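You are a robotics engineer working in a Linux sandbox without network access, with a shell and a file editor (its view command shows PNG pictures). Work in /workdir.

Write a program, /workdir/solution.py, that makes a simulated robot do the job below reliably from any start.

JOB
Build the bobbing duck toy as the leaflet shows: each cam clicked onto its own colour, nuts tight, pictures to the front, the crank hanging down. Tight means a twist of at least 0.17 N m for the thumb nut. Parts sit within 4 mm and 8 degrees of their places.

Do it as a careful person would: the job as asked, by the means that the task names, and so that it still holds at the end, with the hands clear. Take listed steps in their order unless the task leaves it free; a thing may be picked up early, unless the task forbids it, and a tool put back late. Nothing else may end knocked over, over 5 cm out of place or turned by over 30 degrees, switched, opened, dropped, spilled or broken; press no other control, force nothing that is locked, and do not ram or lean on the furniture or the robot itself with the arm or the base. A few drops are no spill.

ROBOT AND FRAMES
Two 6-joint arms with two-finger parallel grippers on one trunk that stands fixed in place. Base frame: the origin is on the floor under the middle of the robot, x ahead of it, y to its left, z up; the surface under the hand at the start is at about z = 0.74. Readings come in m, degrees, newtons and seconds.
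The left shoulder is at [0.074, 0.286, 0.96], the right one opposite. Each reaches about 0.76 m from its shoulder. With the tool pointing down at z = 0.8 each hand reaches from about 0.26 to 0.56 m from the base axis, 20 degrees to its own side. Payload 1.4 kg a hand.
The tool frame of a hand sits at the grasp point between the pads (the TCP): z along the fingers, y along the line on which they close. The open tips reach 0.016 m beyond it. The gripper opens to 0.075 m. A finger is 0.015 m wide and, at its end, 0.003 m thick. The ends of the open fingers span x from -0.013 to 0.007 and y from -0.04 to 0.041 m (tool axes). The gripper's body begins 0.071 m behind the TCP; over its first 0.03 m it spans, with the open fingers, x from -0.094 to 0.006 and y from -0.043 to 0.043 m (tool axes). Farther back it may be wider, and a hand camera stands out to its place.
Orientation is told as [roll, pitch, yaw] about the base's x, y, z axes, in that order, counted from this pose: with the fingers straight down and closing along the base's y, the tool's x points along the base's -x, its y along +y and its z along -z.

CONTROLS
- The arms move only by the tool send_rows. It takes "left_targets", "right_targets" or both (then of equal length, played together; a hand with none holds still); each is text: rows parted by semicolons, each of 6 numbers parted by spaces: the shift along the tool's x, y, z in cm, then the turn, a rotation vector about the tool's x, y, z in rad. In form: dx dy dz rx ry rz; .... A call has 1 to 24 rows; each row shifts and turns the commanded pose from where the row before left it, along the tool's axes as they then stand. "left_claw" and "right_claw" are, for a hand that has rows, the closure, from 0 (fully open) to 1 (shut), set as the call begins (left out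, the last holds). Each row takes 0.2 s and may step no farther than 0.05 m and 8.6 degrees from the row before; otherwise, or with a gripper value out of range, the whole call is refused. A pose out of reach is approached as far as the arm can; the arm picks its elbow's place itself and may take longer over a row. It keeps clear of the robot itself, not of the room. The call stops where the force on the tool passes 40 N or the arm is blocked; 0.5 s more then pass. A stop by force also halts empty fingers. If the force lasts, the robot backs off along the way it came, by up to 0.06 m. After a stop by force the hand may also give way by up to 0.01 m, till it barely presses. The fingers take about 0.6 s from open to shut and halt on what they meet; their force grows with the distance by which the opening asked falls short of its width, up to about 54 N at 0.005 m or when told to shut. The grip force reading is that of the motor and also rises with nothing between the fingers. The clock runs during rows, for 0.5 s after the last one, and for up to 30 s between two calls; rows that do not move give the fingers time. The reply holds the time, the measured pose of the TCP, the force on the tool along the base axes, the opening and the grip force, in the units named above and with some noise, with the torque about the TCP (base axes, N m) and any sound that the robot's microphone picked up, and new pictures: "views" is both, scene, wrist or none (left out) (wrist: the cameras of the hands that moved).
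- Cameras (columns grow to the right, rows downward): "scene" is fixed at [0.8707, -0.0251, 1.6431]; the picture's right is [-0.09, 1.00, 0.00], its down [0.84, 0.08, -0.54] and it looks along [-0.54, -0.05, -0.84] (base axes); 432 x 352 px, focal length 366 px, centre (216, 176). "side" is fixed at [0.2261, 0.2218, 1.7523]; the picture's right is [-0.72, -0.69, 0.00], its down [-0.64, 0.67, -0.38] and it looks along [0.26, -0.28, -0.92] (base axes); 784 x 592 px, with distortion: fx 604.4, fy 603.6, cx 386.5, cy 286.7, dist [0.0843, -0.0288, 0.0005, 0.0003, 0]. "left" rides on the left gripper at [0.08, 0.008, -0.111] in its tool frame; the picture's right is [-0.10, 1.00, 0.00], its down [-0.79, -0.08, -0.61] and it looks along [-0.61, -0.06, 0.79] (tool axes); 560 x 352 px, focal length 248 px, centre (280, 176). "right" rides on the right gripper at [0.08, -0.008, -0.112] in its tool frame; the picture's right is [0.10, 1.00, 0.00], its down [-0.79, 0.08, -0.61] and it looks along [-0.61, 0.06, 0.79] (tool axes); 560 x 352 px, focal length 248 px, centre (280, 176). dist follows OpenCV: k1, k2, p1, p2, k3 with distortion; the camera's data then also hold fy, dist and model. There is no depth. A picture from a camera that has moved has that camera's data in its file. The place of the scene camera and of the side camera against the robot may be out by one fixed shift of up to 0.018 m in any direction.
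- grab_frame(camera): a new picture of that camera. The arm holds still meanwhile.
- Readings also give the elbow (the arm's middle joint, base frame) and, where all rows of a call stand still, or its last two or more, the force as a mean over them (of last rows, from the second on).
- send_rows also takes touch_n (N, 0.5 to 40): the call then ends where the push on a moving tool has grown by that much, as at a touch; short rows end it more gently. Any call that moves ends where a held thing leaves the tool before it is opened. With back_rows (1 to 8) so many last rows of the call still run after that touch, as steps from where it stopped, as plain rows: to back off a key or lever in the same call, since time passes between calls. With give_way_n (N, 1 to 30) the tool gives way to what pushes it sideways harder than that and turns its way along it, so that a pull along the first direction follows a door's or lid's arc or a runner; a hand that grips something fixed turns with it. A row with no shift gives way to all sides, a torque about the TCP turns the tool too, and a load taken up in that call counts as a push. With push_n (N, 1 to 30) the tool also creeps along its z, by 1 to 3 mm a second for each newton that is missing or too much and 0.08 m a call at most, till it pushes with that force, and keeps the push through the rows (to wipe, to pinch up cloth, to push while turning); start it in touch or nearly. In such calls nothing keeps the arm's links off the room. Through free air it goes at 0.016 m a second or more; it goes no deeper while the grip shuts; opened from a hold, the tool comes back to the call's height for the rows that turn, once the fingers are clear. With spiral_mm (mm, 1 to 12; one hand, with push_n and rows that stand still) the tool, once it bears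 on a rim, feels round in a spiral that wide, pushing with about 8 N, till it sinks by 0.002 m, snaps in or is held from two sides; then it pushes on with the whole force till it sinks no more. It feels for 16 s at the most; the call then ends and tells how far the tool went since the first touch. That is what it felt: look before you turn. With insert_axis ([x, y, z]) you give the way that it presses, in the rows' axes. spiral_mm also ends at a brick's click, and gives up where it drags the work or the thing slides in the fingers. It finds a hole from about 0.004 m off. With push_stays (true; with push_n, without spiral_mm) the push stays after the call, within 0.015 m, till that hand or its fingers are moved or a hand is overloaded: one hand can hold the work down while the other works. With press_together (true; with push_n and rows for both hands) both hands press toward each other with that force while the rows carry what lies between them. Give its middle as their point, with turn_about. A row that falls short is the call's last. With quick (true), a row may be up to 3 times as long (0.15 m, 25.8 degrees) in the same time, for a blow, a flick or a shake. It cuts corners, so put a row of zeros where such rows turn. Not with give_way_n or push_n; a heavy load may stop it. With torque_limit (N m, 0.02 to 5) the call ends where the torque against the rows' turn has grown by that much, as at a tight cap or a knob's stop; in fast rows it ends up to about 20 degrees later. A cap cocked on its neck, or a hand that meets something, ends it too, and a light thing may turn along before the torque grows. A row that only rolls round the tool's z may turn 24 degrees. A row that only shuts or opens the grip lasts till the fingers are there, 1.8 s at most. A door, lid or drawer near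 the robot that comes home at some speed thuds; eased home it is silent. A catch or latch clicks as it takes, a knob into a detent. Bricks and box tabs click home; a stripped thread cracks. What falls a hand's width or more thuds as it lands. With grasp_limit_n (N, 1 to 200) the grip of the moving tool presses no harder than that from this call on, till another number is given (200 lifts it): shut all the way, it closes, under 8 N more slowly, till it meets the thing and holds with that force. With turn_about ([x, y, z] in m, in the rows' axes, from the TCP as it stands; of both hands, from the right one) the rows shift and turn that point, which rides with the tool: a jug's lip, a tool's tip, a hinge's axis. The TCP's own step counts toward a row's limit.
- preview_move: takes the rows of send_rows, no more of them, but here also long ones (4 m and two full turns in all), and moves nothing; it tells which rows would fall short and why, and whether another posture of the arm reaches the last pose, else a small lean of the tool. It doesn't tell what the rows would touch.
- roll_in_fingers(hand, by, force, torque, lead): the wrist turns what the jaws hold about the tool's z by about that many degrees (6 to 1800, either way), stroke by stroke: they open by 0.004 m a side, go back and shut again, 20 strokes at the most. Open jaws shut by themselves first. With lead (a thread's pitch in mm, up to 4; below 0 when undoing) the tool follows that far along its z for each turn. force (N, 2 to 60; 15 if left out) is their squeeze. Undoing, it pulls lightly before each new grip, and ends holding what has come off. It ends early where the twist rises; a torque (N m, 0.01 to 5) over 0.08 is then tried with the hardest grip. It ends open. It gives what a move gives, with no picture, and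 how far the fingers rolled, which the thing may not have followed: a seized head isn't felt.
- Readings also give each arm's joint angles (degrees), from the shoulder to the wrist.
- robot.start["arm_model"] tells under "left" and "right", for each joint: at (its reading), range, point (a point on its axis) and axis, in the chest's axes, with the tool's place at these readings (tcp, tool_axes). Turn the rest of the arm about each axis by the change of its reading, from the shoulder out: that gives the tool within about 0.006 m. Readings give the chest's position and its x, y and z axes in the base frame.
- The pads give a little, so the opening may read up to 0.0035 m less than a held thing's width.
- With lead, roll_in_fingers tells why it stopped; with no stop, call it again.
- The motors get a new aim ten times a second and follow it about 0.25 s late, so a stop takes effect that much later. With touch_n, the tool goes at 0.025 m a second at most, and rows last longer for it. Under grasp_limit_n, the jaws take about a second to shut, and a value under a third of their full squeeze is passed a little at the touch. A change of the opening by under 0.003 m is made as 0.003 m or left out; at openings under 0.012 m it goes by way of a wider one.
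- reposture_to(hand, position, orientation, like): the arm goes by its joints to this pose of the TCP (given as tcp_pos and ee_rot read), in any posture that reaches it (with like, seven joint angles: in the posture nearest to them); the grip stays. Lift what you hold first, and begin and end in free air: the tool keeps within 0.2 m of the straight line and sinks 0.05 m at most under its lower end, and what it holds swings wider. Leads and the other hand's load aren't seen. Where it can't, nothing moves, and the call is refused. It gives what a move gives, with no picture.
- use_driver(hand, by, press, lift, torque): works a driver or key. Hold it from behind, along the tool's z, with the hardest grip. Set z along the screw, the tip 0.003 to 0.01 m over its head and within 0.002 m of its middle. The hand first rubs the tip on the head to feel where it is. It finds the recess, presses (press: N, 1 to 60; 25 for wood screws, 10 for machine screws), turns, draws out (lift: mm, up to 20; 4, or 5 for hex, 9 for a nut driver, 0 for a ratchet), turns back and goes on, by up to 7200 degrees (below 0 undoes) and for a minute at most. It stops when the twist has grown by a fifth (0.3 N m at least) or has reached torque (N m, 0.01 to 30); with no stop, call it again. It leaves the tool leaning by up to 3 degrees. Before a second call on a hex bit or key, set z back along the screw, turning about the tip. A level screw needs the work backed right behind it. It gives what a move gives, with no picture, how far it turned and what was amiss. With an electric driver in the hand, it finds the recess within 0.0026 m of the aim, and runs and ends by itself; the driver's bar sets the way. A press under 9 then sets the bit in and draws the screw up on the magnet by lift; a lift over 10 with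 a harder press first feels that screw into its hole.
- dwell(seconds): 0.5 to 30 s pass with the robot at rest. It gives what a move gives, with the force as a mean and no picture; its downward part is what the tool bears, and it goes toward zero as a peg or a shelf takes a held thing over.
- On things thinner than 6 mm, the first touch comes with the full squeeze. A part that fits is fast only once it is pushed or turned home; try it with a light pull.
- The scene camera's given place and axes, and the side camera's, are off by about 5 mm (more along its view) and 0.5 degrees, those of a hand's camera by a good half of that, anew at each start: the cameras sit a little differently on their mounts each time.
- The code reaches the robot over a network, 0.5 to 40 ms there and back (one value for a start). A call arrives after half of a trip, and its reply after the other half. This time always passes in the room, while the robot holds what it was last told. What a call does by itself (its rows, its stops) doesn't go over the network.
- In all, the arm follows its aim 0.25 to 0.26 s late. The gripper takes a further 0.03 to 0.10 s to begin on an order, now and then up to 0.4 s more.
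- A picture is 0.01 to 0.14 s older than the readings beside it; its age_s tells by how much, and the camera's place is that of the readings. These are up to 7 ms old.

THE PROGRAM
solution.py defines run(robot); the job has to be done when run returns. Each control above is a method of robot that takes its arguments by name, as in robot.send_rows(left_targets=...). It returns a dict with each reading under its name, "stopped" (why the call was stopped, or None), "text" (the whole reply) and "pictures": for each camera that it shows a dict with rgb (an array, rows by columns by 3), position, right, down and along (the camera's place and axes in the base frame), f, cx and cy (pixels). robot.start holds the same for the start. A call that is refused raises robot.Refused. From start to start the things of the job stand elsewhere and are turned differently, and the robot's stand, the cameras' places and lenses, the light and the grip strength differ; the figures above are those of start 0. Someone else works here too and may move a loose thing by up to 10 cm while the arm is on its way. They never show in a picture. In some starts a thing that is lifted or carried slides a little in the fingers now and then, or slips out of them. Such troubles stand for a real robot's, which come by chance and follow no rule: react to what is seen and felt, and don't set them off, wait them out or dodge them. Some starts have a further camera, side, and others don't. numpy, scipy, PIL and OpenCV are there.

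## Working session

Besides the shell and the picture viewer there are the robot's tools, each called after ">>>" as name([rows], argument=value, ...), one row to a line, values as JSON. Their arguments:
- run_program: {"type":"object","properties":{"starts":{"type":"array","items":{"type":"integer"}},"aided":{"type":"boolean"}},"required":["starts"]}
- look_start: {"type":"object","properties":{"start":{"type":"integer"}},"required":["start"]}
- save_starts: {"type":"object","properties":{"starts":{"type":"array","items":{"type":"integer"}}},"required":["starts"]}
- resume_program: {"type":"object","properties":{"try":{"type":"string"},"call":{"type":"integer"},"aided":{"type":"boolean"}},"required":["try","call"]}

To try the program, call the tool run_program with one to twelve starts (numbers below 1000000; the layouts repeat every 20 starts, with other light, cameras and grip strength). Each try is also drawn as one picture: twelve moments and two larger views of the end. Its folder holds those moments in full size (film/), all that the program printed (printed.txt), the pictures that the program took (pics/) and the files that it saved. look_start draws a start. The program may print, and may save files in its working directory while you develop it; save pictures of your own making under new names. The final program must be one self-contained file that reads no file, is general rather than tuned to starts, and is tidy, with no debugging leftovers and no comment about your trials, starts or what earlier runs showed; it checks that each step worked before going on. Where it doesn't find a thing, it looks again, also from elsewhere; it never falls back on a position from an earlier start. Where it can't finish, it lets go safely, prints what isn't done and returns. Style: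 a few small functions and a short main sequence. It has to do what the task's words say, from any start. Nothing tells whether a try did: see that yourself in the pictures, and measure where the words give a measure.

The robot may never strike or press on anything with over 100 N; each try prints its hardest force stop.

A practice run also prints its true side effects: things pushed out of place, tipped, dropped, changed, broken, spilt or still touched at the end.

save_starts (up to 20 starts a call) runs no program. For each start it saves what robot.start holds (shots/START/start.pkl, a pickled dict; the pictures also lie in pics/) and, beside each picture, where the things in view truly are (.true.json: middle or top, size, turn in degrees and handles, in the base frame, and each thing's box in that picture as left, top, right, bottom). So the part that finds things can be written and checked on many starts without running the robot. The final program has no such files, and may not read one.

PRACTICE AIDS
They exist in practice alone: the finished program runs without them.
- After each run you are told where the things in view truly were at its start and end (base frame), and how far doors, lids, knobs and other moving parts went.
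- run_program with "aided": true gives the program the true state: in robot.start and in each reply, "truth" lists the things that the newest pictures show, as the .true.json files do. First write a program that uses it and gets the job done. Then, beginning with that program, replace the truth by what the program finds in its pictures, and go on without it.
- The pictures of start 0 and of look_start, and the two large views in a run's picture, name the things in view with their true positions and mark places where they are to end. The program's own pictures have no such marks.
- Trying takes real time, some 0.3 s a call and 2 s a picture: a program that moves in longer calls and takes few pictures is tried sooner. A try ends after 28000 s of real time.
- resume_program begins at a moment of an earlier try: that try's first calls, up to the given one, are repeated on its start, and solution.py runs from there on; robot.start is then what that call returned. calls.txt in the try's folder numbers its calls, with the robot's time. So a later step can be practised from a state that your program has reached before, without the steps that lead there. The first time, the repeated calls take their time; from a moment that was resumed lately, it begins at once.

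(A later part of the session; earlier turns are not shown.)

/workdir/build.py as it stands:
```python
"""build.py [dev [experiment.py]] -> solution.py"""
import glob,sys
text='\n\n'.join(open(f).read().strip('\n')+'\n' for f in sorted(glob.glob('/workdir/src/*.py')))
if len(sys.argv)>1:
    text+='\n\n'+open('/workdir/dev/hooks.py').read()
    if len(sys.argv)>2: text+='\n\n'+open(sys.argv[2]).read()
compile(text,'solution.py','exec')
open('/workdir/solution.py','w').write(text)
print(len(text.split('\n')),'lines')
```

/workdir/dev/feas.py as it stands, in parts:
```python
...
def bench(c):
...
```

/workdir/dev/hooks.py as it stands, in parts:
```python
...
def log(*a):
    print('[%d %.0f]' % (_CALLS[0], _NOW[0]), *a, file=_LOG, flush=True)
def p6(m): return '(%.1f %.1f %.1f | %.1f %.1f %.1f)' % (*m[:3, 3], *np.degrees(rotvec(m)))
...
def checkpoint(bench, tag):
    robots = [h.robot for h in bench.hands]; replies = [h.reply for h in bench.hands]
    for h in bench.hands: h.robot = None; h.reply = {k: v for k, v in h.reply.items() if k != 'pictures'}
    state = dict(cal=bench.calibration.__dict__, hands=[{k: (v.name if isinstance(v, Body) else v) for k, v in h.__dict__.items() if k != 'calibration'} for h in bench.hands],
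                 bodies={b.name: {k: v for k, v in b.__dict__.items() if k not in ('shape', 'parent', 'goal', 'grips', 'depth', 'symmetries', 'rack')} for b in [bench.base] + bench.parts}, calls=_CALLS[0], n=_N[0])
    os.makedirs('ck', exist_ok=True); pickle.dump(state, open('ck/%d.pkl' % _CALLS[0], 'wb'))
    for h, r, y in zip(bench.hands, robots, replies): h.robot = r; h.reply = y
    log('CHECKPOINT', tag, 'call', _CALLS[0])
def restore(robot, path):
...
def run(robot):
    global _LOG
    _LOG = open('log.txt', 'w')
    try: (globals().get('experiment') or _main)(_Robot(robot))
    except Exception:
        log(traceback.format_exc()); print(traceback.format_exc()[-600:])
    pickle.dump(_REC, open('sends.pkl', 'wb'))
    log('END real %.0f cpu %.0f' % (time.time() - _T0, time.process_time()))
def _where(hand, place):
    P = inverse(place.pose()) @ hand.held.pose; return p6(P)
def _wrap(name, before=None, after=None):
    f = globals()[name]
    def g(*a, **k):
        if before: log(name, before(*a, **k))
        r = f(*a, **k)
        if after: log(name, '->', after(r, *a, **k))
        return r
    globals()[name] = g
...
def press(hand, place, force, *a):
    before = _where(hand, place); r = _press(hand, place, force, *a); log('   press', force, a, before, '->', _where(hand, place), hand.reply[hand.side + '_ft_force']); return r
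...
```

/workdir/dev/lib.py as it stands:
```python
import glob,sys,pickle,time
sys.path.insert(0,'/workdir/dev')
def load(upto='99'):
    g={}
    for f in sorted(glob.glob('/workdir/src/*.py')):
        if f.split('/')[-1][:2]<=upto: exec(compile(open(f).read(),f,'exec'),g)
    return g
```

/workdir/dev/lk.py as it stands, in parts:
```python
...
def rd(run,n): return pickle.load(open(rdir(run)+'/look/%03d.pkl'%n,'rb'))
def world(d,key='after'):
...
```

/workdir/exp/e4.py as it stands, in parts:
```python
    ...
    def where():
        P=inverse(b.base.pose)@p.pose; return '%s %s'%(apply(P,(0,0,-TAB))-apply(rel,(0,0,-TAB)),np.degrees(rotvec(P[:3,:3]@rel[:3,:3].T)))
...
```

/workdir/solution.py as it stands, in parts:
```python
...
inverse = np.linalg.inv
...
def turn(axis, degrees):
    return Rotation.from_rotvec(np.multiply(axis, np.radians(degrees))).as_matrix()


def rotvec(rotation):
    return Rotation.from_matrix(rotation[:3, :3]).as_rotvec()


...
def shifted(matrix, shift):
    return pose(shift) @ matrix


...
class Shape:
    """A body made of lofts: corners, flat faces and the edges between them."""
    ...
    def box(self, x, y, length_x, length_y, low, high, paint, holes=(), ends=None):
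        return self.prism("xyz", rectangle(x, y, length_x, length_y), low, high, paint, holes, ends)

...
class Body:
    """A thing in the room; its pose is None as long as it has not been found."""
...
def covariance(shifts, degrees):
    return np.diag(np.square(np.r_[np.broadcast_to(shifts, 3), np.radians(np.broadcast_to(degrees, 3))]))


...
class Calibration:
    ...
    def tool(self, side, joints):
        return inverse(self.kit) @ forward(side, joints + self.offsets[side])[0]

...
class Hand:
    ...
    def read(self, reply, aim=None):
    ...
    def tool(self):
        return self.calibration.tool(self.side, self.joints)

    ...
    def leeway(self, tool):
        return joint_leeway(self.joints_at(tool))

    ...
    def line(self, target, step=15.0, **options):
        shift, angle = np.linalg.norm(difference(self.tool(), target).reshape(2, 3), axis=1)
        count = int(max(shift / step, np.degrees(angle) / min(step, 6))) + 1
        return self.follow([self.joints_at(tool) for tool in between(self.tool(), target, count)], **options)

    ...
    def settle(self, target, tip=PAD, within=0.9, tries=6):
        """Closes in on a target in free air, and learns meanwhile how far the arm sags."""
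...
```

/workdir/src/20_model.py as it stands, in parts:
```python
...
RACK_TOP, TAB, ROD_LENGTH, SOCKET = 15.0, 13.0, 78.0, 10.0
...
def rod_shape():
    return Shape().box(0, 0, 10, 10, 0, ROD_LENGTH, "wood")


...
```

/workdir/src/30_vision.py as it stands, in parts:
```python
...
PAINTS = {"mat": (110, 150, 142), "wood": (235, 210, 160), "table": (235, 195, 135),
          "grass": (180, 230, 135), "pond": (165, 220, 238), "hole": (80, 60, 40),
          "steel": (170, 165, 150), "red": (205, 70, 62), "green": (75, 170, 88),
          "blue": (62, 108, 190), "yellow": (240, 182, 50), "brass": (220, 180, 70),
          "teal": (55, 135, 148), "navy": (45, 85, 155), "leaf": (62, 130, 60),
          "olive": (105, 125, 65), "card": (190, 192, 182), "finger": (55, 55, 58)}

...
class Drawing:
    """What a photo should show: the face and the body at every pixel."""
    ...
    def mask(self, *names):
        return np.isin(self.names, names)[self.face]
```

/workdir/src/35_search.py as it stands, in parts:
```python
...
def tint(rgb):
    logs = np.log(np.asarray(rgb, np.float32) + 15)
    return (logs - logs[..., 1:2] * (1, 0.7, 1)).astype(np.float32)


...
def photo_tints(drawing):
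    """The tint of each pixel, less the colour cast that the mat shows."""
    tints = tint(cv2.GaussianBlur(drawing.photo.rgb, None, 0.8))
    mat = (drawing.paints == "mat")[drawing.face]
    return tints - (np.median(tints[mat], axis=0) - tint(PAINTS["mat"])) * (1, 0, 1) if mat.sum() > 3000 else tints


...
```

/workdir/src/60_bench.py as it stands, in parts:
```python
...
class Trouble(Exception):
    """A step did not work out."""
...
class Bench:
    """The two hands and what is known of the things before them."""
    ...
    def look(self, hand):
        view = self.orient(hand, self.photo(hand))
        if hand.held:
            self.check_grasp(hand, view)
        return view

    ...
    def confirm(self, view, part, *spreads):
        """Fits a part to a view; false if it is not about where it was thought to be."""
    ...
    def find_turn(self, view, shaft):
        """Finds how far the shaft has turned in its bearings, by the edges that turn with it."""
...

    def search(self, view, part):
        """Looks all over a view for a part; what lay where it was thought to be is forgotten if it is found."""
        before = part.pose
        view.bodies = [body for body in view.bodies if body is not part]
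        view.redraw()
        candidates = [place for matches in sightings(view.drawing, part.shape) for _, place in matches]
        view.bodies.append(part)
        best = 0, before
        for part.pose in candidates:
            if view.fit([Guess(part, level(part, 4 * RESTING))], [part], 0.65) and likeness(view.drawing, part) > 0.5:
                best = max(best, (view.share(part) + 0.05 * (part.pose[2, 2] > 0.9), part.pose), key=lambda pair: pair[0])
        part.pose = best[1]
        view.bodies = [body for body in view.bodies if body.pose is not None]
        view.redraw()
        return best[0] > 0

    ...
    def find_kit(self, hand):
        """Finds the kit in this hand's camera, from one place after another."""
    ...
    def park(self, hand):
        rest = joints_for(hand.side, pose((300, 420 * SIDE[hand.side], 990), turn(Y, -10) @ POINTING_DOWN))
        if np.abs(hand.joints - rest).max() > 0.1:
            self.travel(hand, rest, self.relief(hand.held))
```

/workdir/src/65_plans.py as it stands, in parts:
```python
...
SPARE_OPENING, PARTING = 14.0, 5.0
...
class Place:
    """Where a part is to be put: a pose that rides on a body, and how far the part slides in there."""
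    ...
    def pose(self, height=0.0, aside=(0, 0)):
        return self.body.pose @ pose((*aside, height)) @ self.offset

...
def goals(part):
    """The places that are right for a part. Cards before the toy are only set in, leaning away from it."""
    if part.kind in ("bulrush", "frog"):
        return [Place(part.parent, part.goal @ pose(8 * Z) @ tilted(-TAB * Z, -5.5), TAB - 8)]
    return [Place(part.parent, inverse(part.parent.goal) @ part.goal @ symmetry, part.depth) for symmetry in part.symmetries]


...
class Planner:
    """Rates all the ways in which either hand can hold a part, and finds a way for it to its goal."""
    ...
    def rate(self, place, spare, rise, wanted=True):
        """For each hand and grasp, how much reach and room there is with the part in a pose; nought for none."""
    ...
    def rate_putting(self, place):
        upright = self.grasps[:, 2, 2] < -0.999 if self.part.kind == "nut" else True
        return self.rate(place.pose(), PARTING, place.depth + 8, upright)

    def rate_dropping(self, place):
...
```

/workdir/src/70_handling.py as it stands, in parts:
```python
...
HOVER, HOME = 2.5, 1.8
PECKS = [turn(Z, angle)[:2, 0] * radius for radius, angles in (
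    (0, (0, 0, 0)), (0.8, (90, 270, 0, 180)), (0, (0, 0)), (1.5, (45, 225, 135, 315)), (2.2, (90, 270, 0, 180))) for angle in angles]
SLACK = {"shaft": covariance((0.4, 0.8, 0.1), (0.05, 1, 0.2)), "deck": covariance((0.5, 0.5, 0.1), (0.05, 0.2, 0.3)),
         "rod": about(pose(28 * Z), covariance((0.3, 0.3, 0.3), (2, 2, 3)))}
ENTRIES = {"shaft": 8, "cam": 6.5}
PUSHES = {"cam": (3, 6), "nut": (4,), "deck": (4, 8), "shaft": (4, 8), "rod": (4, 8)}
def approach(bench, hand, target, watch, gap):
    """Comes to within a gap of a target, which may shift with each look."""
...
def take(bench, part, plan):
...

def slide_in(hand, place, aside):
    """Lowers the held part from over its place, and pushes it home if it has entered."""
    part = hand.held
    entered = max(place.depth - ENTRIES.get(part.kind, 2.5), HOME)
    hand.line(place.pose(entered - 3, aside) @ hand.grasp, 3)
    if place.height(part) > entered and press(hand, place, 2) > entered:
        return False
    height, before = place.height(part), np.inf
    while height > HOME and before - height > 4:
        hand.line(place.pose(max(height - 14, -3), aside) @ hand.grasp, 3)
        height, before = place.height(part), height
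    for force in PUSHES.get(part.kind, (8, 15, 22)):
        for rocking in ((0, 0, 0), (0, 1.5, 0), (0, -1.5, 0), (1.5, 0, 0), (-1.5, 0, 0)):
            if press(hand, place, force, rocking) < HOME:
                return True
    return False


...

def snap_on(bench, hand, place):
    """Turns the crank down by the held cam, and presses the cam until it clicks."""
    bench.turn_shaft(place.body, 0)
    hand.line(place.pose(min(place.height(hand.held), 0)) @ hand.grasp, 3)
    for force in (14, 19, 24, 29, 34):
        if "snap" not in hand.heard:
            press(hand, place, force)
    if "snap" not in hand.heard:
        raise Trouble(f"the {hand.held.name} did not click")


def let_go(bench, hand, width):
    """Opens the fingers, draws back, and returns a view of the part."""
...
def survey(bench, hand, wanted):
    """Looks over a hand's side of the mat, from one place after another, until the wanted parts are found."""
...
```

```bash
cd /workdir && python3 - <<'EOF'
import re
p='src/70_handling.py'; s=open(p).read()
old=s[s.index('def slide_in('):s.index('def snap_on(')]
new='''def tilted_seat(bench, hand, place):
    """A cam's seat as the cam comes at it: tilted, so that one foot finds the side of the seat first."""
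    angle = np.degrees(rotvec(inverse(bench.base.pose) @ place.body.pose)[1])
    for tilt in np.array([10, -10, -16, 16, 22, 28, 0]) * (-1 if angle > -8 else 1):
        offset = pose(rotation=turn(Y, tilt)) @ pose(-(0.5 * np.sign(tilt) + 0.087 * tilt) * X)
        seat = Place(Body("seat", None, place.body.pose @ offset), place.offset, place.depth)
        if hand.leeway(seat.pose(place.depth + HOVER) @ hand.grasp) > 0:
            break
    return seat


def hook_on(hand, seat, place, aside):
    """Lowers a tilted cam until both feet are past the top of its seat, and rights it."""
    hand.line(seat.pose(place.depth - 9.4, aside) @ hand.grasp, 0.8)
    if seat.height(hand.held) > place.depth - 4:
        return False
    hand.line(place.pose(place.depth - 12.4, aside) @ hand.grasp, 1.2)
    return True


def slide_in(hand, place, aside):
    """Lowers the held part from over its place, and pushes it home if it has entered."""
    part = hand.held
    entered = max(place.depth - ENTRIES.get(part.kind, 2.5), HOME)
    if place.height(part) > entered:
        hand.line(place.pose(entered - 3, aside) @ hand.grasp, 3)
    if place.height(part) > entered and press(hand, place, 2) > entered:
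        return False
    height, before = place.height(part), np.inf
    while height > HOME and before - height > 4:
        hand.line(place.pose(max(height - 14, -3), aside) @ hand.grasp, 3)
        height, before = place.height(part), height
    for force in PUSHES.get(part.kind, (8, 15, 22)):
        for rocking in ((0, 0, 0), (0, 1.5, 0), (0, -1.5, 0), (1.5, 0, 0), (-1.5, 0, 0)):
            if press(hand, place, force, rocking) < HOME:
                return True
    return False


def put(bench, hand, place):
    """Brings the held part to a place and into it, feeling round for the way in."""
    onto_shaft = hand.held.kind == "cam" and place.depth > 0

    def watch(view):
        if onto_shaft:
            bench.find_shaft(view, place.body)
        elif isinstance(place.body, Part):
            bench.confirm(view, place.body, SLACK[place.body.kind])

    def entry():
        return tilted_seat(bench, hand, place) if onto_shaft else place

    def over(aside=(0, 0)):
        return entry().pose(place.depth + HOVER + 0.6 * onto_shaft, aside) @ hand.grasp

    approach(bench, hand, over, watch, 1)
    for peck in PECKS:
        aside = peck * ((0.2, 0.6) if onto_shaft else 1)
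        hand.settle(over(aside), inverse(hand.grasp)[:3, 3])
        if (not onto_shaft or hook_on(hand, entry(), place, aside)) and slide_in(hand, place, aside):
            return
        hand.line(shifted(hand.tool(), hand.held.pose[:3, 2] * (place.depth + HOVER + 1.5 - place.height(hand.held))), 3)
        watch(bench.look(hand))
    raise Trouble(f"the {hand.held.name} does not go in")


'''
s=s.replace(old,new)
s=s.replace('''SLACK = {"shaft": covariance((0.4, 0.8, 0.1), (0.05, 1, 0.2)), "deck"''','''SLACK = {"deck"''')
open(p,'w').write(s)
p='src/60_bench.py'; s=open(p).read()
s=s.replace('''    def search(self, view, part):''','''    def find_shaft(self, view, shaft):
        self.confirm(view, shaft, covariance((0.4, 0.8, 0.1), (0.05, 5, 0.2)))
        self.find_turn(view, shaft)
        self.confirm(view, shaft, covariance((0.3, 0.6, 0.1), (0.05, 2, 0.2)))

    def search(self, view, part):''')
open(p,'w').write(s)
p='src/65_plans.py'; s=open(p).read()
s=s.replace('''        return self.rate(place.pose(), PARTING, place.depth + 8, upright)
''','''        rating = self.rate(place.pose(), PARTING, place.depth + 8, upright)
        for tilt in (-20, 10) if self.part.kind == "cam" and place.depth else ():
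            tools = place.body.pose @ pose(rotation=turn(Y, tilt)) @ pose((place.depth + 5) * Z) @ place.offset @ self.grasps
            rating *= np.where([hand.leeway(tools) > 0 for hand in self.bench.hands], 1, 0.3)
        return rating
''')
open(p,'w').write(s)
p='dev/hooks.py'; s=open(p).read()
s+='''_wrap('hook_on', lambda h, seat, pl, aside: '%s tilt %.0f from %s' % (np.round(aside, 1), np.degrees(rotvec(inverse(pl.body.pose) @ seat.body.pose)[1]), _where(h, seat)), lambda r, h, seat, pl, aside: '%s %s' % (r, _where(h, pl if r else seat)))
'''
open(p,'w').write(s)
EOF
cat > exp/e13.py <<'EOF'
def do(b,p):
    if not any(h.held is p for h in b.hands):
        plan=Planner(b,p).plan(); take(b,p,plan); checkpoint(b,'held '+p.name); hand,place,width=plan.hand,plan.place,plan.width
    else:
        hand=[h for h in b.hands if h.held is p][0]; width=hand.width+1
        place=max(goals(p),key=lambda pl: hand.leeway(pl.pose()@hand.grasp))
    put(b,hand,place)
    if p.kind=='cam': snap_on(b,hand,place); p.pose=place.pose()
    v=let_go(b,hand,width); p.mounted=True
    if p.kind=='cam': p.pose=place.pose(); b.find_shaft(v,p.parent)
    b.confirm(v,p,SLACK.get(p.kind,covariance((.5,.5,1),(2,2,1)))); log('DONE',p.name,p6(inverse(place.pose())@p.pose)); checkpoint(b,'done '+p.name)
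def experiment(robot):
    b=Bench(robot); L,R=b.hands
    b.park(L); b.find_kit(R); survey(b,R,b.parts); b.park(R); b.find_kit(L); checkpoint(b,'surveyed')
    for p in b.parts:
        if p.kind!='nut': do(b,p)
EOF
python3 build.py dev exp/e13.py && python3 -c "import runpy; runpy.run_path('solution.py')" && cd dev && python3 feas.py cam
```

```text
1816 lines
[(359, -110), (359, -60), (359, 90), (409, -60), (409, 40), (459, -60), (459, -10)]
blue cam     r  w37 t 0 L19/21 c7/9|r  w37 t 0 L23/19 c7/9|r  w37 t 9 L21/10 c7/9|r  w37 t 0 L19/15 c7/9|r  w37 t 9 L18/10 c7/9|r  w37 t 0 L13/ 9 c7/9|r  w37 t 9 L13/ 9 c7/9 2s
green cam    r  w44 t 0 L23/19 c5/7|r  w44 t 0 L23/16 c5/7|r  w44 t19 L21/11 c3/9|r  w44 t 0 L18/12 c5/7|r  w44 t19 L18/11 c3/9|r  w44 t 9 L13/ 9 c3/9|r  w44 t19 L13/ 9 c3/9 2s
red cam      r  w35 t19 L22/21 c5/5|r  w35 t19 L23/19 c5/5|r  w35 t29 L 5/11 c5/3|r  w35 t19 L 8/15 c5/5|r  w35 t29 L15/11 c5/3|r  w35 t19 L 9/ 9 c5/5|r  w35 t29 L13/10 c5/3 2s
```

>>> run_program(starts=[0])

```text
start 0: the program ran to its end; ended at 460 s after 283 calls; force stops 0; side effects: none; picture: runs/031_start0/film.png
truly, at the start (base frame, m): side cheek middle [0.534, 0.26, 0.792], turned -90.0 degrees; side cheek middle [0.534, 0.16, 0.792], turned -90.0 degrees; crankshaft middle [0.529, -0.061, 0.778], turned -90.0 degrees; pond deck middle [0.274, -0.06, 0.757], turned -90.0 degrees; push rod middle [0.534, -0.27, 0.789], turned -90.0 degrees; rod duck middle [0.374, -0.259, 0.765], turned -90.0 degrees; push rod middle [0.534, -0.33, 0.789], turned -90.0 degrees; rod duck middle [0.368, -0.314, 0.765], turned 160.0 degrees; push rod middle [0.534, -0.39, 0.789], turned -90.0 degrees; rod duck middle [0.374, -0.403, 0.765], turned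 -90.0 degrees; teal wave crest middle [0.399, 0.23, 0.767], turned -90.0 degrees; blue wave crest middle [0.464, 0.23, 0.772], turned -90.0 degrees; bulrush middle [0.329, 0.275, 0.793], turned -90.0 degrees; bulrush middle [0.329, 0.145, 0.793], turned -90.0 degrees; card frog middle [0.329, 0.21, 0.774], turned -90.0 degrees; red cam middle [0.459, -0.395, 0.765], turned -90.0 degrees
truly, at the end (base frame, m): side cheek middle [0.41, 0.04, 0.795], turned 180.0 degrees; side cheek middle [0.409, -0.16, 0.795], turned -180.0 degrees; crankshaft middle [0.41, -0.075, 0.792], turned -90.0 degrees; pond deck middle [0.409, -0.061, 0.845], turned -90.0 degrees; push rod middle [0.534, -0.27, 0.789], turned -90.0 degrees; rod duck middle [0.374, -0.259, 0.765], turned -90.0 degrees; push rod middle [0.534, -0.33, 0.789], turned -90.0 degrees; rod duck middle [0.368, -0.314, 0.765], turned 160.0 degrees; push rod middle [0.534, -0.39, 0.789], turned -90.0 degrees; teal wave crest middle [0.39, -0.061, 0.856], turned -90.0 degrees; blue wave crest middle [0.428, -0.06, 0.861], turned -90.0 degrees; bulrush middle [0.329, 0.275, 0.793], turned -90.0 degrees; bulrush middle [0.329, 0.145, 0.793], turned -90.0 degrees; card frog middle [0.329, 0.21, 0.774], turned -90.0 degrees; green cam middle [0.41, -0.06, 0.805], turned -90.0 degrees; blue cam middle [0.41, -0.105, 0.799], turned -90.0 degrees
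name); hand,place,width=plan.hand,plan.place,plan.width
                              ~~~~^^^^^^^^^^
  File "solution.py", line 1783, in g
    r = f(*a, **k)
  File "solution.py", line 1565, in take
    approach(bench, hand, lambda: part.pose @ plan.approach, watch, 5)
    ~~~~~~~~^^^^^^^^^^^^^^^^^^^^^^^^^^^^^^^^^^^^^^^^^^^^^^^^^^^^^^^^^^
  File "solution.py", line 1547, in approach
    watch(bench.look(hand))
    ~~~~~^^^^^^^^^^^^^^^^^^
  File "solution.py", line 1562, in watch
    raise Trouble(f"the {part.name} is not where it was")
<run_path>.Trouble: the red cam's rod is not where it was
```

```bash
cd /workdir && grep -v "LOOK\|  fit\|search" runs/031_start0/log.txt | cut -c1-170 | sed -n '14,200p' | grep -v "^ \|CHECKPOINT held"; tail -32 runs/031_start0/log.txt | head -6 | cut -c1-200; tail -1 runs/031_start0/log.txt
```

```text
[53 98]    press 2 () (-0.6 0.3 12.5 | 0.1 0.2 0.2) -> (-0.4 0.2 12.6 | -0.1 -0.0 0.3) [0.4, 0.3, 5.9]
[53 98] slide_in -> False (-0.4 0.2 12.6 | -0.1 -0.0 0.3)
[57 102] slide_in [0. 0.] from (-0.2 -0.2 14.0 | 0.2 0.3 -0.1)
[60 106]    press 8 ((0, 0, 0),) (-0.1 -0.0 -0.7 | -0.0 -0.1 -0.0) -> (0.6 0.1 -0.2 | -0.0 -0.2 -0.0) [1.4, -0.6, 7.9]
[60 106] slide_in -> True (0.6 0.1 -0.2 | -0.0 -0.2 -0.0)
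[64 111] DONE left cheek (0.4 0.2 0.0 | 0.1 0.1 0.0)
[64 111] CHECKPOINT done left cheek call 64
[64 111] take crank shaft right w14 lean 30 leeway 7
[75 133] take -> width 12.8/12.8 grasp off (-0.6 0.0 -1.4 | 0.0 0.1 0.0)
[80 141] slide_in [0. 0.] from (-0.2 0.1 41.5 | 0.0 -0.2 0.1)
[84 148]    press 4 ((0, 0, 0),) (0.1 0.3 -0.5 | -0.1 0.1 -0.0) -> (-0.1 0.4 -0.4 | -0.1 0.1 0.0) [-0.8, -0.1, 2.4]
[84 148] slide_in -> True (-0.1 0.4 -0.4 | -0.1 0.1 0.0)
[88 152] DONE crank shaft (0.2 1.3 -0.1 | 0.1 0.3 -0.0)
[88 152] CHECKPOINT done crank shaft call 88
[88 152] take blue cam right w38 lean 0 leeway 19
[97 167] take -> width 36.8/36.8 grasp off (0.2 0.0 -0.1 | 0.0 0.0 0.0)
[99 171]    turn -0.0
[102 175]    turn -0.2
[103 177] hook_on [0. 0.] tilt -10 from (-0.7 -0.4 27.6 | -0.1 0.2 -0.1)
[104 181] hook_on -> False (-1.4 -0.4 22.4 | -0.2 0.3 0.0)
[106 183]    turn -0.1
[107 185] hook_on [0. 0.] tilt -10 from (-0.5 0.2 27.8 | 0.0 0.1 0.1)
[108 189] hook_on -> False (-1.1 0.7 22.1 | -0.0 0.2 0.0)
[110 191]    turn -0.4
[111 193] hook_on [0. 0.] tilt -10 from (0.1 0.4 27.7 | -0.0 -0.1 0.1)
[113 199] hook_on -> True (-1.3 -0.3 13.3 | 0.2 0.1 -0.2)
[113 199] slide_in [0. 0.] from (-1.3 -0.3 13.3 | 0.2 0.1 -0.2)
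[115 202]    press 3 ((0, 0, 0),) (-1.1 -0.5 0.8 | 0.2 -0.0 -0.1) -> (-1.7 0.0 -1.2 | 0.4 0.1 -0.2) [-0.8, -0.6, 1.0]
[115 202] slide_in -> True (-1.7 0.0 -1.2 | 0.4 0.1 -0.2)
[117 204]    press 14 () (-0.7 -0.5 -1.1 | -0.0 0.3 -0.2) -> (-0.6 0.6 -1.9 | 0.3 0.3 -0.3) [2.4, 1.6, 13.6]
[118 205] SOUND ['heard: snap']
[118 205]    press 19 () (-0.6 0.6 -1.9 | 0.3 0.3 -0.3) -> (-0.9 0.3 -3.0 | 0.3 0.4 -0.2) [-2.9, -0.8, 17.5]
[122 210]    turn 2.0
[122 210] DONE blue cam (0.1 -0.2 -0.8 | 0.3 -0.2 -0.2)
[122 210] CHECKPOINT done blue cam call 122
[122 210] take green cam right w44 lean 0 leeway 18
[131 224] take -> width 42.6/42.6 grasp off (0.2 0.0 -1.6 | 0.0 -0.2 0.0)
[133 229]    turn -1.2
[135 232]    turn 5.8
[137 235] hook_on [0. 0.] tilt -10 from (-0.4 -0.8 20.4 | -0.1 0.1 -0.1)
[139 241] hook_on -> True (-1.0 -0.4 5.5 | -0.0 -0.1 -0.2)
[139 241] slide_in [0. 0.] from (-1.0 -0.4 5.5 | -0.0 -0.1 -0.2)
[141 244]    press 3 ((0, 0, 0),) (-0.4 -0.6 -0.6 | -0.1 -0.1 0.0) -> (-0.6 -0.6 -0.4 | -0.0 -0.1 0.1) [-0.3, -1.0, 2.5]
[141 244] slide_in -> True (-0.6 -0.6 -0.4 | -0.0 -0.1 0.1)
[143 246]    press 14 () (-0.5 0.3 -0.1 | -0.0 0.3 0.1) -> (-0.7 0.4 -0.8 | 0.2 0.1 0.1) [2.4, 1.8, 12.5]
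[144 247] SOUND ['heard: snap']
[144 247]    press 19 () (-0.7 0.4 -0.8 | 0.2 0.1 0.1) -> (-0.9 0.3 -1.9 | -0.0 0.4 0.1) [1.8, 1.9, 19.4]
[148 252]    turn 3.0
[148 252] DONE green cam (0.1 -0.0 -0.2 | 0.1 -0.6 0.4)
[148 252] CHECKPOINT done green cam call 148
[148 252] take red cam right w36 lean 20 leeway 18
[158 272] take -> width 34.8/34.8 grasp off (0.2 0.0 0.1 | 0.0 0.1 0.0)
[161 280]    turn 3.0
[164 285]    turn 0.2
[170 290] hook_on [0. 0.] tilt -10 from (-1.5 -1.5 15.0 | -0.3 0.3 0.2)
[171 294] hook_on -> False (-1.3 -0.8 10.7 | -0.2 0.2 0.1)
[173 296]    turn -0.0
[174 298] hook_on [0. 0.] tilt -10 from (0.0 -0.4 15.5 | -0.1 0.1 0.1)
[176 304] hook_on -> True (0.7 -0.1 2.9 | -0.0 -0.1 -0.1)
[176 304] slide_in [0. 0.] from (0.7 -0.1 2.9 | -0.0 -0.1 -0.1)
[178 306]    press 3 ((0, 0, 0),) (0.9 0.6 0.4 | 0.2 -0.4 -0.1) -> (0.9 0.6 0.2 | 0.2 -0.4 -0.1) [0.7, 1.3, 4.3]
[178 306] slide_in -> True (0.9 0.6 0.2 | 0.2 -0.4 -0.1)
[180 308] SOUND ['heard: snap']
[180 308]    press 14 () (0.9 0.5 0.7 | 0.1 -0.4 -0.1) -> (1.0 0.4 -1.1 | 0.0 -0.3 -0.2) [-0.6, -0.1, 13.0]
[184 314]    turn 1.7
[184 314] DONE red cam (-0.0 -0.0 -0.1 | 0.0 -0.2 -0.0)
[184 314] CHECKPOINT done red cam call 184
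[184 314] take pond deck right w58 lean 0 leeway 23
[193 328] take -> width 57.4/57.4 grasp off (-0.6 0.0 0.5 | 0.0 0.1 0.0)
[198 335] slide_in [0. 0.] from (-0.3 0.1 25.8 | 0.2 -0.2 0.0)
[202 341]    press 4 ((0, 0, 0),) (0.5 -1.0 -0.2 | -0.3 -0.2 -0.0) -> (0.2 -0.8 -0.3 | -0.2 -0.1 -0.0) [0.8, -0.3, 3.2]
[202 341] slide_in -> True (0.2 -0.8 -0.3 | -0.2 -0.1 -0.0)
[206 346] DONE pond deck (0.1 0.1 0.1 | -0.2 -0.3 0.1)
[206 346] CHECKPOINT done pond deck call 206
[206 346] take teal wave left w4 lean 20 leeway 24
[217 369] take -> width 3.2/3.2 grasp off (-0.4 0.0 -0.9 | 0.0 -0.0 0.0)
[223 378] slide_in [0. 0.] from (0.8 -0.3 15.7 | -0.2 -0.1 0.2)
[225 381]    press 2 () (0.8 -0.7 12.4 | -0.3 -0.1 0.0) -> (1.2 -1.1 12.9 | -0.6 -0.4 0.0) [3.8, -4.3, 7.3]
[225 381] slide_in -> False (1.2 -1.1 12.9 | -0.6 -0.4 0.0)
[229 385] slide_in [0. 0.] from (0.5 0.2 16.0 | -0.1 0.0 0.1)
[231 387]    press 2 () (1.3 -1.2 12.6 | -0.5 -0.4 0.1) -> (1.4 -1.1 12.4 | -0.6 -0.6 0.2) [-1.2, 1.5, 4.3]
[231 387] slide_in -> False (1.4 -1.1 12.4 | -0.6 -0.6 0.2)
[239 394] slide_in [0. 0.] from (0.4 0.5 14.0 | 0.1 0.0 0.1)
[241 397]    press 2 () (-0.3 -0.0 10.7 | 0.1 0.0 -0.1) -> (-0.7 0.8 2.5 | 0.3 0.1 -0.1) [-4.1, 2.8, -0.4]
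[243 399]    press 8 ((0, 0, 0),) (-0.2 0.1 -0.1 | 0.1 -0.0 0.0) -> (-0.1 -0.3 -0.8 | 0.2 0.2 -0.1) [-4.0, 4.0, 5.1]
[243 399] slide_in -> True (-0.1 -0.3 -0.8 | 0.2 0.2 -0.1)
[247 404] DONE teal wave (-1.1 -0.1 -0.2 | 0.2 2.7 0.2)
[247 404] CHECKPOINT done teal wave call 247
[247 404] take navy wave left w4 lean 30 leeway 18
[256 420] take -> width 3.2/3.2 grasp off (-0.6 0.0 -1.0 | 0.0 -0.0 0.0)
[262 429] slide_in [0. 0.] from (0.4 0.2 14.3 | 0.0 0.1 -0.0)
[264 431]    press 2 () (1.4 -0.7 12.3 | -0.3 -0.3 0.1) -> (1.7 -0.9 12.4 | -0.5 -0.5 0.1) [3.7, -2.1, 6.5]
[264 431] slide_in -> False (1.7 -0.9 12.4 | -0.5 -0.5 0.1)
[271 437] slide_in [0. 0.] from (-0.6 -0.0 15.0 | 0.1 0.2 -0.1)
[274 441]    press 8 ((0, 0, 0),) (-0.7 0.1 -0.9 | 0.0 0.1 -0.0) -> (0.2 0.5 -1.1 | 0.1 -0.2 0.0) [-5.6, 3.0, 6.8]
[274 441] slide_in -> True (0.2 0.5 -1.1 | 0.1 -0.2 0.0)
[278 447] DONE navy wave (0.0 0.1 -0.8 | -0.3 0.2 0.1)
[278 447] CHECKPOINT done navy wave call 278
[278 447] take red cam's rod right w10 lean 20 leeway 9
[283 460] Traceback (most recent call last):
<run_path>.Trouble: the red cam's rod is not where it was

[283 460] END real 428 cpu 53
[278 447] LOOK 55 l (0.3 0.4 0.0 | 0.0 0.0 0.1) 0.97/403 0.97/76 1.00/27  
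[278 447]    fit navy wave ok 0.94/98 (0.4 0.0 0.0 | -0.3 0.2 0.2) s1
[278 447] DONE navy wave (0.0 0.1 -0.8 | -0.3 0.2 0.1)
[278 447] CHECKPOINT done navy wave call 278
[278 447] take red cam's rod right w10 lean 20 leeway 9
[283 460] LOOK 56 r (1.2 0.9 3.5 | 0.6 -0.4 0.1) 0.95/519 0.97/115 1.00/88 base(0.1 -1.0 -0.0 | 0.0 0.0 0.1) 
[283 460] END real 428 cpu 53
```

```bash
cd /workdir && grep -A8 "LOOK 56" runs/031_start0/log.txt | cut -c1-170; cd dev && python3 lk.py 31 56 "red cam's rod"
```

```text
[283 460] LOOK 56 r (1.2 0.9 3.5 | 0.6 -0.4 0.1) 0.95/519 0.97/115 1.00/88 base(0.1 -1.0 -0.0 | 0.0 0.0 0.1) 
[283 460]    fit red cam's rod ok 0.86/64 (0.1 0.6 0.0 | -0.0 -0.0 -0.4) s0
[283 460]    fit red cam's rod ok 0.93/66 (0.6 -3.3 -0.6 | -3.1 -0.4 -2.3) s1
[283 460]    search red cam's rod none 0.5s
[283 460] Traceback (most recent call last):
  File "solution.py", line 1772, in run
    try: (globals().get('experiment') or _main)(_Robot(robot))
         ~~~~~~~~~~~~~~~~~~~~~~~~~~~~~~~~~~~~~~^^^^^^^^^^^^^^^
  File "solution.py", line 1815, in experiment
```

View /workdir/tmp/a.png

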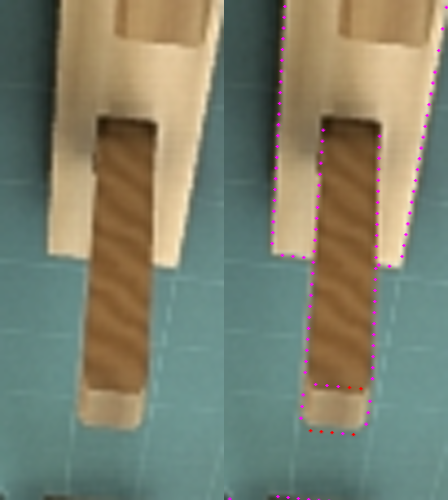

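```bash
cd /workdir/dev && cat > t10.py <<'EOF'
from lk import *
ims=[]
for run,n in ((31,56),(31,3),(31,2),(31,7),('22:18',2),('22:8',2),('22:3',2),('22:15',2)):
    try: d=rd(run,n)
    except Exception as e: print(run,n,e); continue
    ph,B=world(d); D=Drawing(ph,list(B.values())); t=photo_tints(D)
    for k in [k for k in B if k.endswith('rod')]:
        m=cv2.erode(D.mask(k).astype(np.uint8),np.ones((3,3)))>0
        if m.sum()>60:
            print(run,n,k,m.sum(),np.median(ph.rgb[m],0),np.median(t[m],0),np.percentile(t[m],[10,90],axis=0).ravel())
print(tint(PAINTS['wood']),tint(np.multiply(PAINTS['wood'],.6)),tint(PAINTS['table']),tint((200,150,90)),tint((150,110,65)))
EOF
python3 t10.py; ls /workdir/tmp | head -50; cat /workdir/dev/view.py /workdir/dev/u.py
```

```text
31 56 red cam's rod 898 [131.  96.  55.] [ 0.26  1.42 -0.47] [ 0.11  1.38 -0.51  0.28  1.51 -0.28]
31 56 green cam's rod 908 [155. 116.  71.] [ 0.22  1.47 -0.43] [ 0.15  1.43 -0.49  0.27  1.53 -0.34]
31 3 red cam's rod 285 [175. 149.  94.] [ 0.16  1.53 -0.41] [ 0.14  1.5  -0.44  0.19  1.55 -0.38]
31 3 green cam's rod 317 [178. 149.  94.] [ 0.17  1.54 -0.41] [ 0.15  1.49 -0.44  0.2   1.57 -0.37]
31 2 red cam's rod 296 [203. 170. 114.] [ 0.13  1.57 -0.38] [ 0.06  1.54 -0.42  0.15  1.62 -0.27]
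31 2 green cam's rod 258 [194.5 160.  103.5] [ 0.14  1.56 -0.39] [ 0.08  1.52 -0.43  0.17  1.64 -0.33]
31 2 blue cam's rod 271 [194. 155.  96.] [ 0.17  1.55 -0.43] [ 0.12  1.49 -0.47  0.2   1.62 -0.36]
31 7 red cam's rod 805 [172. 145.  91.] [ 0.17  1.53 -0.4 ] [ 0.15  1.49 -0.43  0.2   1.55 -0.36]
31 7 green cam's rod 470 [168.  138.5  85. ] [ 0.2   1.51 -0.41] [ 0.17  1.46 -0.45  0.23  1.55 -0.36]
31 7 blue cam's rod 323 [166. 135.  83.] [ 0.2   1.51 -0.41] [ 0.16  1.45 -0.44  0.22  1.56 -0.33]
22:18 2 red cam's rod 390 [199.  167.  108.5] [ 0.11  1.57 -0.37] [ 0.05  1.53 -0.4   0.14  1.62 -0.26]
22:18 2 green cam's rod 326 [178. 144.  87.] [ 0.15  1.52 -0.41] [ 0.11  1.48 -0.44  0.17  1.6  -0.35]
22:18 2 blue cam's rod 368 [190. 151.  92.] [ 0.17  1.54 -0.42] [ 0.11  1.49 -0.45  0.2   1.62 -0.35]
22:8 2 red cam's rod 319 [142. 123.  85.] [ 0.14  1.48 -0.38] [ 0.07  1.43 -0.41  0.17  1.55 -0.24]
22:8 2 green cam's rod 291 [126. 102.  67.] [ 0.16  1.43 -0.38] [-0.04  1.21 -0.42  0.18  1.47 -0.05]
22:8 2 blue cam's rod 334 [132. 107.  69.] [ 0.17  1.45 -0.4 ] [-0.03  1.22 -0.43  0.19  1.48 -0.08]
22:3 2 red cam's rod 368 [140. 121.  79.] [ 0.15  1.48 -0.4 ] [ 0.13  1.44 -0.43  0.17  1.54 -0.34]
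22:3 2 green cam's rod 322 [135. 116.  76.] [ 0.17  1.47 -0.4 ] [ 0.14  1.42 -0.43  0.19  1.56 -0.35]
22:3 2 blue cam's rod 364 [141.  119.   77.5] [ 0.18  1.47 -0.41] [ 0.14  1.42 -0.44  0.2   1.56 -0.35]
22:15 2 red cam's rod 336 [171. 140.  87.] [ 0.13  1.52 -0.39] [ 0.1   1.48 -0.42  0.15  1.59 -0.32]
22:15 2 green cam's rod 292 [152.5 120.   72. ] [ 0.16  1.48 -0.4 ] [ 0.13  1.43 -0.44  0.18  1.57 -0.35]
22:15 2 blue cam's rod 370 [162.  127.5  75. ] [ 0.16  1.49 -0.43] [ 0.13  1.44 -0.46  0.19  1.57 -0.36]
[ 0.11  1.62 -0.25] [ 0.1   1.48 -0.24] [ 0.17  1.6  -0.34] [ 0.26  1.53 -0.45] [ 0.28  1.45 -0.45]
a.png
a.py
b.png
m.png
m2.png
mont.py
t.py
t2.py
t3.py
import sys; sys.path.insert(0,'/workdir/dev')
from u import *
def zoom(rgb,x0,y0,x1,y1,s,ticks=10,gamma=1.0):
    im=np.ascontiguousarray(rgb[y0:y1,x0:x1,::-1]).astype(np.uint8)
    if gamma!=1: im=(255*(im/255.)**gamma).astype(np.uint8)
    im=cv2.resize(im,None,fx=s,fy=s,interpolation=cv2.INTER_CUBIC)
    if ticks:
        for x in range(-(-x0//ticks)*ticks,x1,ticks):
            u=int((x-x0+.5)*s); cv2.line(im,(u,0),(u,6),(255,0,255))
            if x%(2*ticks)==0: cv2.putText(im,str(x),(u-10,16),0,0.35,(255,0,255))
        for y in range(-(-y0//ticks)*ticks,y1,ticks):
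            v=int((y-y0+.5)*s); cv2.line(im,(0,v),(6,v),(255,0,255))
            if y%(2*ticks)==0: cv2.putText(im,str(y),(8,v+4),0,0.35,(255,0,255))
    return im
import pickle,cv2,numpy as np
np.set_printoptions(precision=4,suppress=True,linewidth=170)
def camR(c): 
    R=np.c_[c['right'],c['down'],c['along']]; u,_,v=np.linalg.svd(R); return u@v
def rect(c,z,x0,x1,y0,y1,res,R=None,p=None):
    R=camR(c) if R is None else R; p=c['position'] if p is None else p
    xs=np.arange(x1,x0,-res); ys=np.arange(y1,y0,-res)
    X,Y=np.meshgrid(xs,ys,indexing='ij'); P=(np.stack([X,Y,X*0+z],-1)-p)@R
    a,b=P[...,0]/P[...,2],P[...,1]/P[...,2]
    if 'dist' in c:
        r2=a*a+b*b; k=1+c['dist'][0]*r2+c['dist'][1]*r2*r2; a=a*k;b=b*k
    return cv2.remap(c['rgb'][...,::-1],(a*c['f']+c['cx']-.5).astype('f4'),(b*c['f']+c['cy']-.5).astype('f4'),cv2.INTER_CUBIC)
def grid(ims,c=3):
    ims=list(ims); h=max(i.shape[0] for i in ims); w=max(i.shape[1] for i in ims)
    ims=[cv2.copyMakeBorder(i,0,h-i.shape[0],0,w-i.shape[1],0) for i in ims]
    while len(ims)%c: ims.append(ims[0]*0)
    return np.vstack([np.hstack(ims[i:i+c]) for i in range(0,len(ims),c)])
```

```bash
cd /workdir && python3 - <<'EOF'
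p='src/30_vision.py'; s=open(p).read()
s=s.replace('''"olive": (105, 125, 65), "card": (190, 192, 182), "finger": (55, 55, 58)}''','''"olive": (105, 125, 65), "card": (190, 192, 182), "oak": (205, 165, 105),
          "finger": (55, 55, 58)}''')
open(p,'w').write(s)
p='src/20_model.py'; s=open(p).read()
s=s.replace('''Shape().box(0, 0, 10, 10, 0, ROD_LENGTH, "wood")''','''Shape().box(0, 0, 10, 10, 0, ROD_LENGTH, "oak")''')
open(p,'w').write(s)
s=open('exp/e13.py').read()
open('dev/do.py','w').write(s[:s.index('def experiment')])
p='build.py'; s=open(p).read()
s=s.replace("    if len(sys.argv)>2:","    if len(sys.argv)>2 and 'do(' in open(sys.argv[2]).read(): text+='\\n\\n'+open('/workdir/dev/do.py').read()\n    if len(sys.argv)>2:")
open(p,'w').write(s)
EOF
sed -i 's/print(traceback.format_exc()\[-600:\])/print(traceback.format_exc()[-160:])/' dev/hooks.py
cat > exp/e14.py <<'EOF'
def experiment(robot):
    b=restore(robot,'/workdir/runs/031_start0/ck/278.pkl'); L,R=b.hands
    for p in b.parts:
        if p.kind!='nut' and not p.mounted: do(b,p)
EOF
python3 build.py dev exp/e14.py && python3 -c "import runpy; runpy.run_path('solution.py')"
```

```text
1818 lines
```

>>> resume_program(try="031_start0", call=278)

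```text
start 0: the program ran to its end; ended at 803 s after 245 calls; force stops 0; side effects: none; picture: runs/032_start0/film.png
truly, at the start (base frame, m): side cheek middle [0.534, 0.26, 0.792], turned -90.0 degrees; side cheek middle [0.534, 0.16, 0.792], turned -90.0 degrees; crankshaft middle [0.529, -0.061, 0.778], turned -90.0 degrees; pond deck middle [0.274, -0.06, 0.757], turned -90.0 degrees; push rod middle [0.534, -0.27, 0.789], turned -90.0 degrees; rod duck middle [0.374, -0.259, 0.765], turned -90.0 degrees; push rod middle [0.534, -0.33, 0.789], turned -90.0 degrees; rod duck middle [0.368, -0.314, 0.765], turned 160.0 degrees; push rod middle [0.534, -0.39, 0.789], turned -90.0 degrees; rod duck middle [0.374, -0.403, 0.765], turned -90.0 degrees; teal wave crest middle [0.399, 0.23, 0.767], turned -90.0 degrees; blue wave crest middle [0.464, 0.23, 0.772], turned -90.0 degrees; bulrush middle [0.329, 0.275, 0.793], turned -90.0 degrees; bulrush middle [0.329, 0.145, 0.793], turned -90.0 degrees; card frog middle [0.329, 0.21, 0.774], turned -90.0 degrees; red cam middle [0.459, -0.395, 0.765], turned -90.0 degrees
truly, at the end (base frame, m): side cheek middle [0.41, 0.04, 0.795], turned 180.0 degrees; side cheek middle [0.409, -0.16, 0.795], turned -180.0 degrees; crankshaft middle [0.41, -0.075, 0.792], turned -90.0 degrees; pond deck middle [0.41, -0.061, 0.845], turned -90.0 degrees; push rod middle [0.409, -0.016, 0.866], turned -90.0 degrees; rod duck middle [0.406, -0.061, 0.9], turned 0.0 degrees; push rod middle [0.409, -0.061, 0.858], turned 0.0 degrees; rod duck middle [0.408, -0.015, 0.908], turned -90.0 degrees; push rod middle [0.409, -0.105, 0.855], turned 0.0 degrees; rod duck middle [0.407, -0.106, 0.897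], turned 1.0 degrees; teal wave crest middle [0.391, -0.061, 0.856], turned -90.0 degrees; blue wave crest middle [0.429, -0.06, 0.861], turned -90.0 degrees; bulrush middle [0.361, 0.012, 0.796], turned -90.0 degrees; bulrush middle [0.361, -0.133, 0.796], turned -90.0 degrees; card frog middle [0.329, 0.21, 0.774], turned -90.0 degrees; red cam middle [0.41, -0.015, 0.811], turned 90.0 degrees
lution.py", line 1530, in plan
    raise Trouble(f"no way was found to carry the {self.part.name}")
<run_path>.Trouble: no way was found to carry the card frog
```

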